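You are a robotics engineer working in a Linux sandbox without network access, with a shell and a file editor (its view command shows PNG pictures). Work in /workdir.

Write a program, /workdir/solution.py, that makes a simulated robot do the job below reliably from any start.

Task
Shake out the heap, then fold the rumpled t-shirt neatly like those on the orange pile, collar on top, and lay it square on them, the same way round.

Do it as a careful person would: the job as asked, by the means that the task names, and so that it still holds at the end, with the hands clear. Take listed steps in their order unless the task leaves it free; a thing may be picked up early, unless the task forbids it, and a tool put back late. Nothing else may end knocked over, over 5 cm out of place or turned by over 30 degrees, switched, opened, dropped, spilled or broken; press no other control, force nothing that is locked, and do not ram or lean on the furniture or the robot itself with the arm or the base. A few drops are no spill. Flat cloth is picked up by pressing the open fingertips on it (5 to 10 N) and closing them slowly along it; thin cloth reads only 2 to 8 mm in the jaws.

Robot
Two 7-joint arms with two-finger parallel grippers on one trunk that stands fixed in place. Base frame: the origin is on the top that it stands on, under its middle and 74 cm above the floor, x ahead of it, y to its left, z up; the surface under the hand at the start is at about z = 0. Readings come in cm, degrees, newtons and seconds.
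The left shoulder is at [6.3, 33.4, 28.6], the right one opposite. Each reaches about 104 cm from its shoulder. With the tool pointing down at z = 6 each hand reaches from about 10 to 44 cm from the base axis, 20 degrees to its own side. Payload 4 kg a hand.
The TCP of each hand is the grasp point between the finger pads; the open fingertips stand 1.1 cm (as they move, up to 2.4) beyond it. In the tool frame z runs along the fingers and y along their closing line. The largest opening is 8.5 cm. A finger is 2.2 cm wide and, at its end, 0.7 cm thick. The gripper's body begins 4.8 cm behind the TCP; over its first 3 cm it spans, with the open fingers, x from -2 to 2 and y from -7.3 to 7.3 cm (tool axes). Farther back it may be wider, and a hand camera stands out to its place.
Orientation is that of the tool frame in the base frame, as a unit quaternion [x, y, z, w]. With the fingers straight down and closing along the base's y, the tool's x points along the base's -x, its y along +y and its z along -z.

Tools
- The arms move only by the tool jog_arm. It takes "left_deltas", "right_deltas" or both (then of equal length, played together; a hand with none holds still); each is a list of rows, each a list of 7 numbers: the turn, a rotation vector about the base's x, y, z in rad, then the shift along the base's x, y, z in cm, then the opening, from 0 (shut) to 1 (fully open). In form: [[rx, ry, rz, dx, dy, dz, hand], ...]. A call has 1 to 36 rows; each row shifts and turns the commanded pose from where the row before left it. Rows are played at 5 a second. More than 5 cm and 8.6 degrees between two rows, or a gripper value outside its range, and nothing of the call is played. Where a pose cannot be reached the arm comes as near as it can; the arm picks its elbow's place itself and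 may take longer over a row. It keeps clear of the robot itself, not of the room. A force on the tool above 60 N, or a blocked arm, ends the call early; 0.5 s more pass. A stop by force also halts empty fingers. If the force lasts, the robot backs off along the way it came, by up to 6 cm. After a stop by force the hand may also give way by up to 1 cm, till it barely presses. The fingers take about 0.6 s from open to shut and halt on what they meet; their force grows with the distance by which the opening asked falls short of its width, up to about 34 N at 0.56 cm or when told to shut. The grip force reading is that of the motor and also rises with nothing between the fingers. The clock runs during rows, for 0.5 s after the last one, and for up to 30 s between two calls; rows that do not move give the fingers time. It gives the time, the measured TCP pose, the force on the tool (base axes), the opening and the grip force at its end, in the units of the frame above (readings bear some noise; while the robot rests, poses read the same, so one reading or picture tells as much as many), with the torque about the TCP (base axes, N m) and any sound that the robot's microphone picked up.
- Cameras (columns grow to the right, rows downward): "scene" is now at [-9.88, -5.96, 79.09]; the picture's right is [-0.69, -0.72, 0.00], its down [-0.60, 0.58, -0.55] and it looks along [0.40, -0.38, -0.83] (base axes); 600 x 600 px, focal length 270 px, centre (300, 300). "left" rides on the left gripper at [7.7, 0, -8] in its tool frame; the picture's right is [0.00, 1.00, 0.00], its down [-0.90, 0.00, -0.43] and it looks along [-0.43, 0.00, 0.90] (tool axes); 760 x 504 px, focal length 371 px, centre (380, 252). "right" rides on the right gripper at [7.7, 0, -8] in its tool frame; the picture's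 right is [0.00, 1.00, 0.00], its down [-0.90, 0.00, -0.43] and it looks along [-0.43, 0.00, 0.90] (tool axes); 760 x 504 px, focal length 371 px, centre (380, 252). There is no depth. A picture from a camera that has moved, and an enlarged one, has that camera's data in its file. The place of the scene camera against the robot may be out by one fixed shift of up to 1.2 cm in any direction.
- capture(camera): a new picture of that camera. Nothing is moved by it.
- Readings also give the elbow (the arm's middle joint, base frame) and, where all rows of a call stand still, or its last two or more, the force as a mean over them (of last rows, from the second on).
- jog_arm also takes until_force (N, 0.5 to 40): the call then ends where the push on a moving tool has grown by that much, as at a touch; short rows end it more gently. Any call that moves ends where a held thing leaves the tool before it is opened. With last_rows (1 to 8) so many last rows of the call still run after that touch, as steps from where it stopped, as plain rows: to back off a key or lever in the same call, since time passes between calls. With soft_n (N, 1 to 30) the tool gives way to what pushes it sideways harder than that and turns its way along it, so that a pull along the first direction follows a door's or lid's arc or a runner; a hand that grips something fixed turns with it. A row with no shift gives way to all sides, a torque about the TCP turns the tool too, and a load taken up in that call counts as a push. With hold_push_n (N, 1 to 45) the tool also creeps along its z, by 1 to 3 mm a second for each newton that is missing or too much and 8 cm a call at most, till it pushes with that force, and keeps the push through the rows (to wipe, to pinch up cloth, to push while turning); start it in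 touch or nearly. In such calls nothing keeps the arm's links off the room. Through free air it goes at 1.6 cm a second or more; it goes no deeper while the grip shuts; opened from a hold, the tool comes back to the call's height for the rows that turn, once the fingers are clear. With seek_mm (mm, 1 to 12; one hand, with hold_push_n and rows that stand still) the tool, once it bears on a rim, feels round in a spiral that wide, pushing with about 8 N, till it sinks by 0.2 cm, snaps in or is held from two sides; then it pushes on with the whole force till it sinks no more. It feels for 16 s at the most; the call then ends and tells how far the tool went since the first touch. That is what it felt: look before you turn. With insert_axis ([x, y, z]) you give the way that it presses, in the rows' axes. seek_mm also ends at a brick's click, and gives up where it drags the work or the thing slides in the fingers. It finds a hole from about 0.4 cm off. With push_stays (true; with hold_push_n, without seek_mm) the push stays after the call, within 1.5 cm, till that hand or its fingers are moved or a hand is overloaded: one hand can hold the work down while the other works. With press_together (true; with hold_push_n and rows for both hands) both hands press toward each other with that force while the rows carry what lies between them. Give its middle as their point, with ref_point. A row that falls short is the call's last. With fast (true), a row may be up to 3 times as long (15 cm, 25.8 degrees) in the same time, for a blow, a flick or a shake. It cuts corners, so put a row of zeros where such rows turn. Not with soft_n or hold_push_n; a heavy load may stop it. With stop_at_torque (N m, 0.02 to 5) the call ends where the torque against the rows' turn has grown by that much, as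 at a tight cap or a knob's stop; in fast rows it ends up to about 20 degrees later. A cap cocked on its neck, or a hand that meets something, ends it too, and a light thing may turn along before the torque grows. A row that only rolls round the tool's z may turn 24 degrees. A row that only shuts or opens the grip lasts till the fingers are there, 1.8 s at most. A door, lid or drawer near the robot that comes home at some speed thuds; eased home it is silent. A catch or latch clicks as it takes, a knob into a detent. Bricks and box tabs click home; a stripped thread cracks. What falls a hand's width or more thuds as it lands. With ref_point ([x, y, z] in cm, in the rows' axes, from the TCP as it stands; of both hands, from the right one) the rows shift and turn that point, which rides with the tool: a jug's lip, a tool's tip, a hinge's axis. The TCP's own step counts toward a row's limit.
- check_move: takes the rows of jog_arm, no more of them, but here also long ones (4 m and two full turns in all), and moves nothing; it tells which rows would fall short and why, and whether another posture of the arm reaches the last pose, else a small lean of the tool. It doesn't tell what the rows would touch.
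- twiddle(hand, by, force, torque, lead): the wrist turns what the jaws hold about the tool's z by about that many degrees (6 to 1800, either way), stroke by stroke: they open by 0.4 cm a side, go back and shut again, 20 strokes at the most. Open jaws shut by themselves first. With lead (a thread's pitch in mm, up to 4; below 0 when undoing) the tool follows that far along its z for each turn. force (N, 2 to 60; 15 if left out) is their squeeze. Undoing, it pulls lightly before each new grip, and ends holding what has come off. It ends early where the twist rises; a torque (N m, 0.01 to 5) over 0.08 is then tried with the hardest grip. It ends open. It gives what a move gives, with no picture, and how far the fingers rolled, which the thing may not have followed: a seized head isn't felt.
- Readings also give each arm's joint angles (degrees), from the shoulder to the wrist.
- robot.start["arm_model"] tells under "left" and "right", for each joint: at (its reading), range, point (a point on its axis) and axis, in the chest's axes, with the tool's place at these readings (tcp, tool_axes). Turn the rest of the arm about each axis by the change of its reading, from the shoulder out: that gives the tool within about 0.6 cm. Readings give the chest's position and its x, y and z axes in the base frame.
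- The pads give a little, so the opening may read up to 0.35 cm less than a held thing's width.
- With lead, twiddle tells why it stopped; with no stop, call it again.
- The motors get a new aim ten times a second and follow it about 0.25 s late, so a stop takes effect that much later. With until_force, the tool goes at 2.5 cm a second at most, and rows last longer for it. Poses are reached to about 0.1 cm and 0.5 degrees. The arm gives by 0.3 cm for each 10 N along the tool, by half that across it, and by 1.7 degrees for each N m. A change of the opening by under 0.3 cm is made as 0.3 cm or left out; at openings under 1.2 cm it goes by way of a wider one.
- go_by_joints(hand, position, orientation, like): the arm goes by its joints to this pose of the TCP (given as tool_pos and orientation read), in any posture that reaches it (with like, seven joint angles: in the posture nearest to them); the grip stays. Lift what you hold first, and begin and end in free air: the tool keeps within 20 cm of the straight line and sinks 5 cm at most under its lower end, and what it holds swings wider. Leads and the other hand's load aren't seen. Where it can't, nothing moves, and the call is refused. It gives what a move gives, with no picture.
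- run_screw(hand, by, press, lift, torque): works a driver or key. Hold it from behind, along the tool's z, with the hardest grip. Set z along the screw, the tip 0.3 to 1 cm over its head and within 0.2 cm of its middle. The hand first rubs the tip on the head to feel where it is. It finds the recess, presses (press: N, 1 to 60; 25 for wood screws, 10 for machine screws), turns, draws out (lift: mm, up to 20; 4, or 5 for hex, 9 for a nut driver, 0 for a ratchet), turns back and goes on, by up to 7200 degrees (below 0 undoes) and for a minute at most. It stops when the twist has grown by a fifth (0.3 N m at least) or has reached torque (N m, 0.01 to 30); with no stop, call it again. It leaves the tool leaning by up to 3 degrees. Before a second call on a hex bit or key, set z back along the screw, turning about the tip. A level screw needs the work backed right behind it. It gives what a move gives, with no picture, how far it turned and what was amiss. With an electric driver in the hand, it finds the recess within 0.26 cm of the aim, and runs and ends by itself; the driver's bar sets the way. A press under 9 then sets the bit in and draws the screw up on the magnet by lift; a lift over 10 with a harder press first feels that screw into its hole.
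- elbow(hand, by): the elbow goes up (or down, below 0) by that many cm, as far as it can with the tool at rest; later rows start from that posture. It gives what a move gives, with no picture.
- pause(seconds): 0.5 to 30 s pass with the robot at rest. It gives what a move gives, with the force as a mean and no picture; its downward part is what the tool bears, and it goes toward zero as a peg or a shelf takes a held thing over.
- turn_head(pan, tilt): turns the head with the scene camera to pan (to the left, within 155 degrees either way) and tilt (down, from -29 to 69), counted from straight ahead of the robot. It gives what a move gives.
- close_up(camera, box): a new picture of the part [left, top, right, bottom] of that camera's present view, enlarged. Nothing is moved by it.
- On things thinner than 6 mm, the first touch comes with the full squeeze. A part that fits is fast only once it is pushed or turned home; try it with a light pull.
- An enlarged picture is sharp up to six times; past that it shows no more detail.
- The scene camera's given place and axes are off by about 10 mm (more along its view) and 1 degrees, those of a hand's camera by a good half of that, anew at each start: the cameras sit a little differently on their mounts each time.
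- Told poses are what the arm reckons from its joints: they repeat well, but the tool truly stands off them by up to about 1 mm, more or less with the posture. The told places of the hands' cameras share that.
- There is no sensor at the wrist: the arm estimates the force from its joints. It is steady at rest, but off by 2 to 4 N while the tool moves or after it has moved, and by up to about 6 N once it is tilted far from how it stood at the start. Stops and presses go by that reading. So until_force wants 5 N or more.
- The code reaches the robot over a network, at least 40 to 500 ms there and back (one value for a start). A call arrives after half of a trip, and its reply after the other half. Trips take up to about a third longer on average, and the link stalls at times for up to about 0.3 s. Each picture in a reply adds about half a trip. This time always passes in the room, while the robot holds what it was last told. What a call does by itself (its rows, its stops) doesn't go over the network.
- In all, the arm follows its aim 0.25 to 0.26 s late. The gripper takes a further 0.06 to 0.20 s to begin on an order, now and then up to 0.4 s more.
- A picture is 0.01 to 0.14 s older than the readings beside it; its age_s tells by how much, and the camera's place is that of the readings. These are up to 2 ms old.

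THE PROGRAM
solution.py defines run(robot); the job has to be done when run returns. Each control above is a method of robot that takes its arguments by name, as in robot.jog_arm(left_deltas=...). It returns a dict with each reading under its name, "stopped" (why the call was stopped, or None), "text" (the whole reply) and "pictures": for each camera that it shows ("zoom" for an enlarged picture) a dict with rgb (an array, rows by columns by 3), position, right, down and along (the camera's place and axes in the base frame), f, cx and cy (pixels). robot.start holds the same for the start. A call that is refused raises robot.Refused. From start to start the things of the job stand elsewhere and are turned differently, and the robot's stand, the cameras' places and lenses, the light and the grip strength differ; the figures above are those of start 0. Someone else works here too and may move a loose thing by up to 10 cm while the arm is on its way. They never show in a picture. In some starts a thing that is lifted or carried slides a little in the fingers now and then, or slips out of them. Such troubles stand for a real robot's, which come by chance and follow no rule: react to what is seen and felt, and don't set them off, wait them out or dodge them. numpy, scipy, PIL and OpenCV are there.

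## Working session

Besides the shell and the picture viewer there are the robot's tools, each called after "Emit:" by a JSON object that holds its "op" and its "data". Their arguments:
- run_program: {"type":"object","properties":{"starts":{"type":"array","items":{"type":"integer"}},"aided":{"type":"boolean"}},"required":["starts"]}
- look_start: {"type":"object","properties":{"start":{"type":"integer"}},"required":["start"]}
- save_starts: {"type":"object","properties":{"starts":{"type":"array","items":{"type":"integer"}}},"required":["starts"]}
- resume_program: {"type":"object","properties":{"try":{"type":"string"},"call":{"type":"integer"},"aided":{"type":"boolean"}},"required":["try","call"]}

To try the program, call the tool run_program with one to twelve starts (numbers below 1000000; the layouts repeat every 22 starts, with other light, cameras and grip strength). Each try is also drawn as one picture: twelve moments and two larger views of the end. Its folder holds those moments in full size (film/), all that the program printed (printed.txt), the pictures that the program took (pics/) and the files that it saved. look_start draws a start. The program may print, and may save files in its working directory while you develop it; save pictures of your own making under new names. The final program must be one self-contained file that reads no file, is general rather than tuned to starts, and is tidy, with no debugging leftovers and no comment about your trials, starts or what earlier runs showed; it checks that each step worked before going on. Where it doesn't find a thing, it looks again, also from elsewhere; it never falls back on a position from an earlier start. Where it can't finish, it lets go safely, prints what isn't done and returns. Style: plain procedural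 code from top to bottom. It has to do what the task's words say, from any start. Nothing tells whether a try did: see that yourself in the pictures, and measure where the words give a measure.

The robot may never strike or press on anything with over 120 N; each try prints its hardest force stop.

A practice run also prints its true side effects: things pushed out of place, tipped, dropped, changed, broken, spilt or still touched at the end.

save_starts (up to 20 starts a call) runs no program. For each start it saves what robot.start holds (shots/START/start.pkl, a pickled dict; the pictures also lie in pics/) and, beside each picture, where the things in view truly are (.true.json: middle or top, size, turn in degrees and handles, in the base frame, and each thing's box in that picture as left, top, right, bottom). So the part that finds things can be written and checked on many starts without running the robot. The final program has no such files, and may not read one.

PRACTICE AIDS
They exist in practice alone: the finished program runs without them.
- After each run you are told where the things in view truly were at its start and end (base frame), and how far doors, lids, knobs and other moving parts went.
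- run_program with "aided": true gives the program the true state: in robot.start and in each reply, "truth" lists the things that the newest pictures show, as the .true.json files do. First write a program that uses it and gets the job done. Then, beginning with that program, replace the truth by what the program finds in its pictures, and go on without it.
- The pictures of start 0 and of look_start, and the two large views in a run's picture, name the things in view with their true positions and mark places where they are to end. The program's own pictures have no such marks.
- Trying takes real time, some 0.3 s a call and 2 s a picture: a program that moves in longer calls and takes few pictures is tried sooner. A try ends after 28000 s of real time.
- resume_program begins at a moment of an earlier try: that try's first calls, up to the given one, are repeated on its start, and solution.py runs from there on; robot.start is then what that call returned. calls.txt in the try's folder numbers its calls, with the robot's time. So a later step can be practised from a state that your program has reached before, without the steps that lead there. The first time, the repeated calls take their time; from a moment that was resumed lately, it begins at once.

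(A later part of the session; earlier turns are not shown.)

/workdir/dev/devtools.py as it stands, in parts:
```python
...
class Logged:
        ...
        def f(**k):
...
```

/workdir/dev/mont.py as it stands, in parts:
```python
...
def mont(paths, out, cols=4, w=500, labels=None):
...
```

View /workdir/view/z16.png

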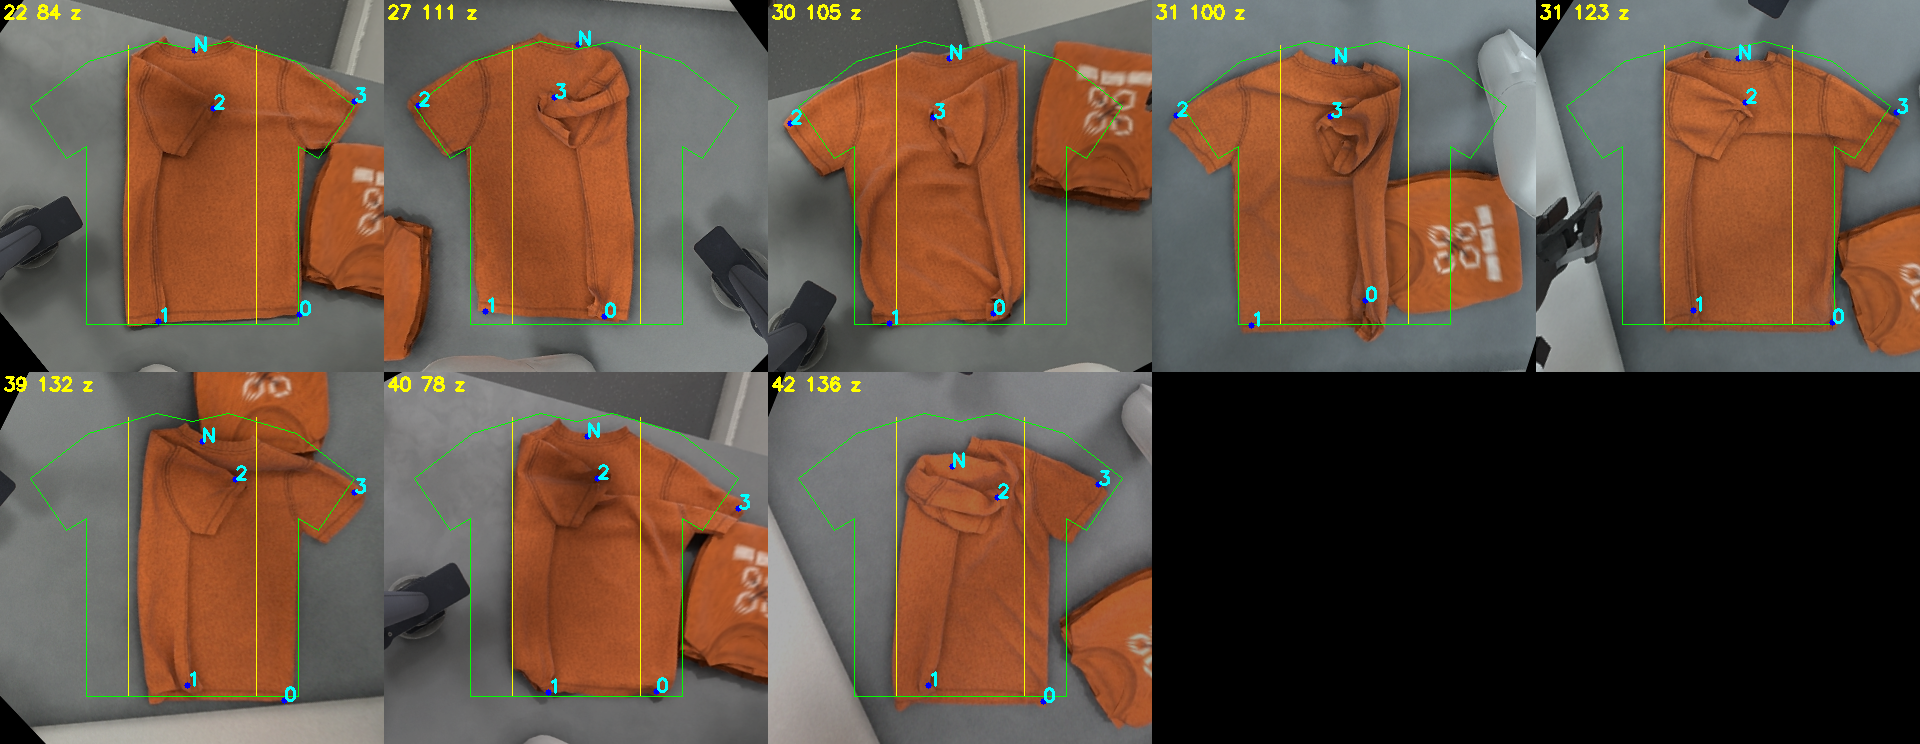

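View /workdir/view/s16.png

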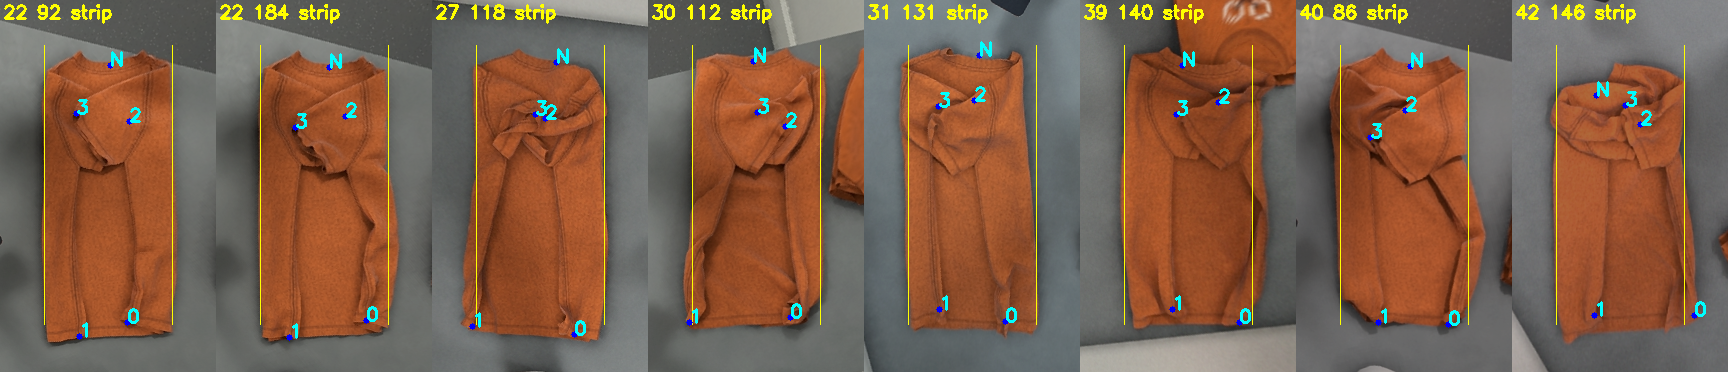

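View /workdir/view/z15.png

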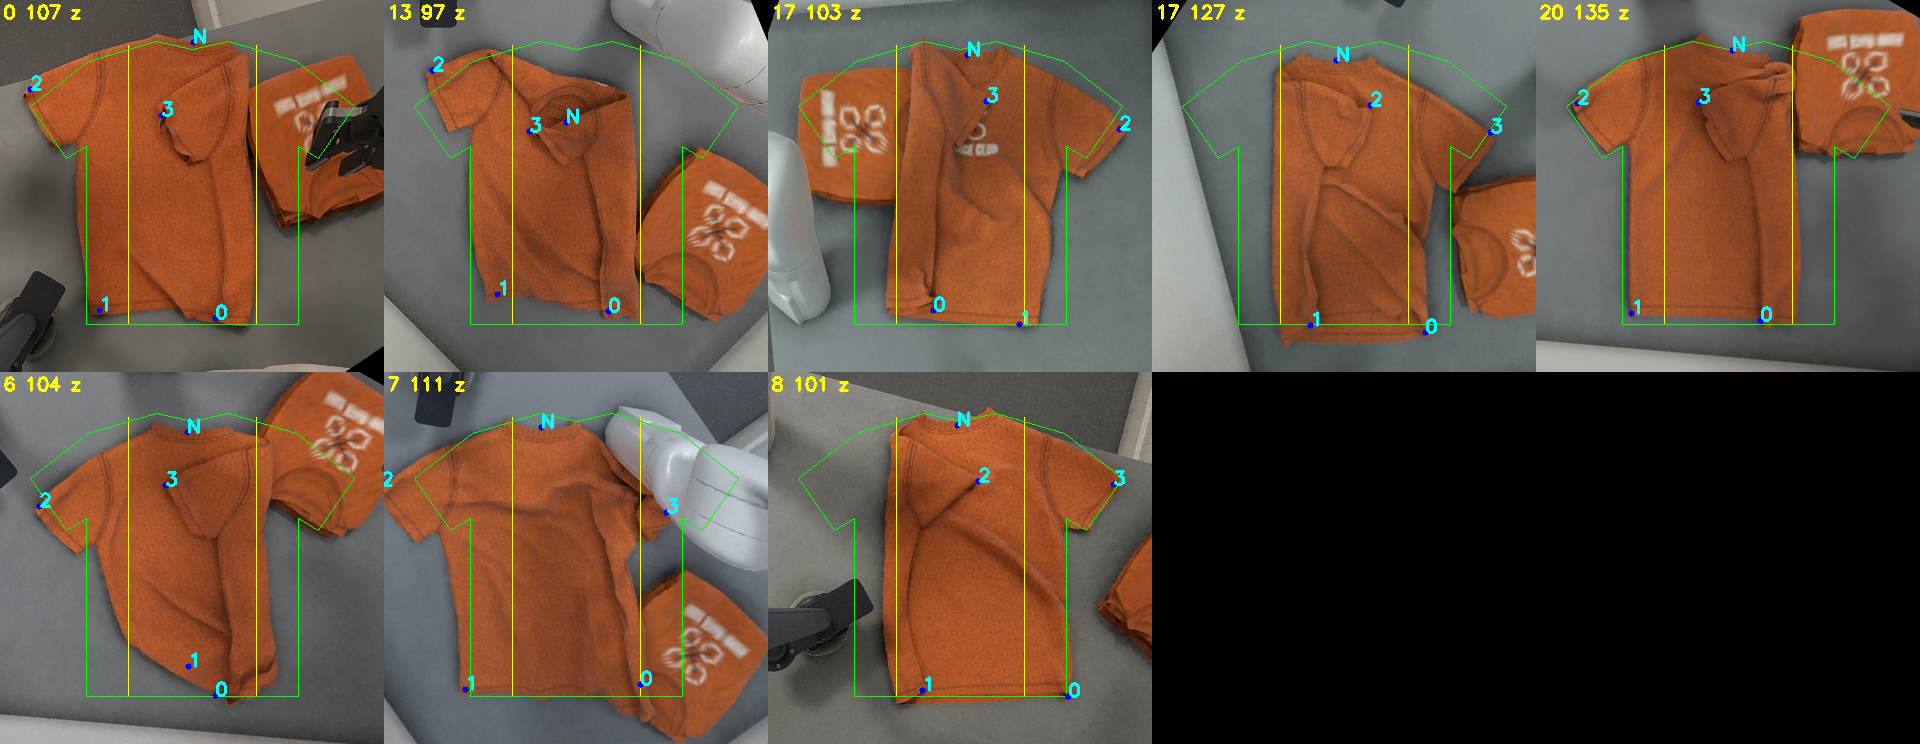

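```bash
cd /workdir; python3 - <<'E'
import sys,glob; sys.path.insert(0,'dev'); from mont import mont
fs=[f for f in sorted(glob.glob('runs/016_start22/dbg_*.png')) if 184<=int(f.split('dbg_')[1][:3])<=206 and 'shirt' not in f]
fs+=[f for f in sorted(glob.glob('runs/016_start40/dbg_*.png')) if 97<=int(f.split('dbg_')[1][:3])<=122 and 'shirt' not in f]
mont(fs,'view/m.png',4,470,[f.split('start')[-1] for f in fs])
E
grep -A1 -E "^\[(19[3-9]|20[0-5]) " runs/016_start22/log.txt | cut -c1-260 | grep -v '^--'; grep TRUTH runs/016_start22/log.txt | head -1 | cut -c1-1500
```

```text
[193 capture {'camera': 'left'}]
FRAME packet [  5.8 -46.7 -28.4]
[194 jog_arm7 t=433.8 wall=3/3759] L[19.2 -3.4 10. ] y-13 l-4,-7 w3.75 F[ 0.9 -1.1 -1.5] R[ 34.9 -10.9  10.3] y-28 l-13,-3 w3.83 F[ 1.5 -0.1  1.3]  
[195 jog_arm2 t=435.2 wall=7/3766] L[19.3 -3.4  3.1] y-13 l-4,-7 w3.81 F[ 2.1 -1.2  0.1] R[ 34.8 -10.9   3.1] y-28 l-13,-3 w3.83 F[-0.5  0.2  1.9]  
      own [[23.2, -27.7, 1.4], [11.1, -23.3, 2.7], [25.2, -17.6, 1.1], [26.6, -11.9, 1.5]] neck [19.0, -24.7, 0.6] open 0.3 top 4.0
[196 jog_arm14 t=438.7 wall=52/3819] L[19.  -5.2  3.1] y-14 l-4,-7 w0.73 F[0.6 1.6 8.1] R[ 34.1 -12.4   3.2] y-28 l-13,-2 w0.68 F[0.3 3.2 8.3]  
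      own [[23.2, -27.8, 1.4], [11.1, -23.3, 2.7], [25.2, -17.6, 1.1], [26.5, -12.0, 1.5]] neck [19.2, -24.8, 0.6] open 0.28 top 3.7
[197 jog_arm6 t=441.3 wall=31/3849] L[18.6 -4.7 17.9] y-13 l-0,-20 w0.68 F[ 1.5  0.1 -2.5] R[ 33.3 -12.8  17.9] y-28 l0,0 w0.68 F[-1.1 -0.3 -0.5]  
      own [[27.0, -20.3, 1.1], [15.2, -16.3, 2.5], [27.7, -12.2, 5.7], [27.3, -10.3, 11.0]] neck [23.1, -17.2, 0.6] open 0.17 top 18.1
[198 jog_arm13 t=445.6 wall=48/3898] L[ 35.4 -29.4  31.3] y-27 l-0,-20 w0.65 F[ 2.8  0.8 -0.6] R[ 47.9 -40.7  31.4] y-42 l0,0 w0.68 F[-0.8 -0.6  0.5]  
      own [[47.3, -41.3, 6.6], [33.2, -32.9, 7.0], [43.1, -35.4, 16.5], [43.4, -35.8, 22.3]] neck [40.4, -38.2, 10.1] open 0.09 top 31.6
[199 jog_arm4 t=448.0 wall=28/3926] L[ 35.4 -29.4  31.3] y-27 l-0,-20 w0.65 F[ 2.7  0.6 -0.5] R[ 47.9 -40.7  31.4] y-42 l-0,0 w0.68 F[-0.8 -0.2 -0.2]  
      own [[47.3, -41.2, 6.6], [33.4, -32.7, 7.0], [43.1, -35.4, 16.5], [43.4, -35.8, 22.3]] neck [40.5, -38.1, 10.1] open 0.09 top 31.5
[200 close_up {'camera': 'scene', 'box': [351, 278, 516, 443]}]
[201 jog_arm16 t=452.1 wall=58/3986] L[ 49.7 -12.3   7.9] y-27 l-0,-20 w0.68 F[-0.9  0.9  0. ] R[ 62.2 -23.6   7.9] y-42 l0,0 w0.68 F[ 0.  -0.5  0.5]  
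      ELBOW left off by 12 [20.0, 53.7, -35.1, 79.8, 19.0, 40.0, -25.3]
[202 close_up {'camera': 'scene', 'box': [314, 283, 427, 397]}]
[203 jog_arm5 t=454.8 wall=27/4017] L[51.6 -8.2 15.1] y-27 l-0,-20 w3.48 F[ 0.9 -0.4  0.7] R[ 64.1 -21.2  14.9] y-42 l0,-0 w3.48 F[0.7 0.8 0.3]  
      ELBOW left off by 12 [13.1, 48.0, -39.8, 78.0, 17.2, 49.2, -21.5]
[204 jog_arm7 t=457.9 wall=4/4021] L[43.6 19.3 22. ] y-20 l0,0 w3.48 F[-2.3 -0.4 -0.3] R[ 50.  -20.5  37.3] y-80 l-0,-10 w8.53 F[1.1 0.  0. ]  
[205 capture {'camera': 'right'}]
FRAME endclose [ 49.9 -25.6 230.2]
TRUTH [{'name': 'orange club t-shirt', 'centre': [50.9, -25.0, 5.1], 'corners': [[66.0, -23.5, 4.5], [49.1, -10.4, 6.5], [33.9, -27.0, 2.3], [52.1, -42.8, 3.6]], 'top_z': 7.7, 'own_corners': [[49.3, -41.1, 5.6], [36.4, -30.5, 5.7], [49.4, -28.4, 4.6], [53.5, -24.0, 5.4]], 'lies_open': 0.32, 'neck': [45.0, -33.7, 4.7]}, {'name': 'folded orange t-shirt', 'centre': [49.7, -25.6, 3.1], 'size': [21.5, 24.4, 2.1], 'yaw': 142.0, 'tilt': 0, 'foot_top_z': [2.1, 4.1]}, {'name': 'folded orange t-shirt', 'centre': [49.6, -27.2, 1.0], 'size': [21.5, 24.4, 2.1], 'yaw': 140.0, 'tilt': 0, 'foot_top_z': [-0.2, 2.2]}]
```

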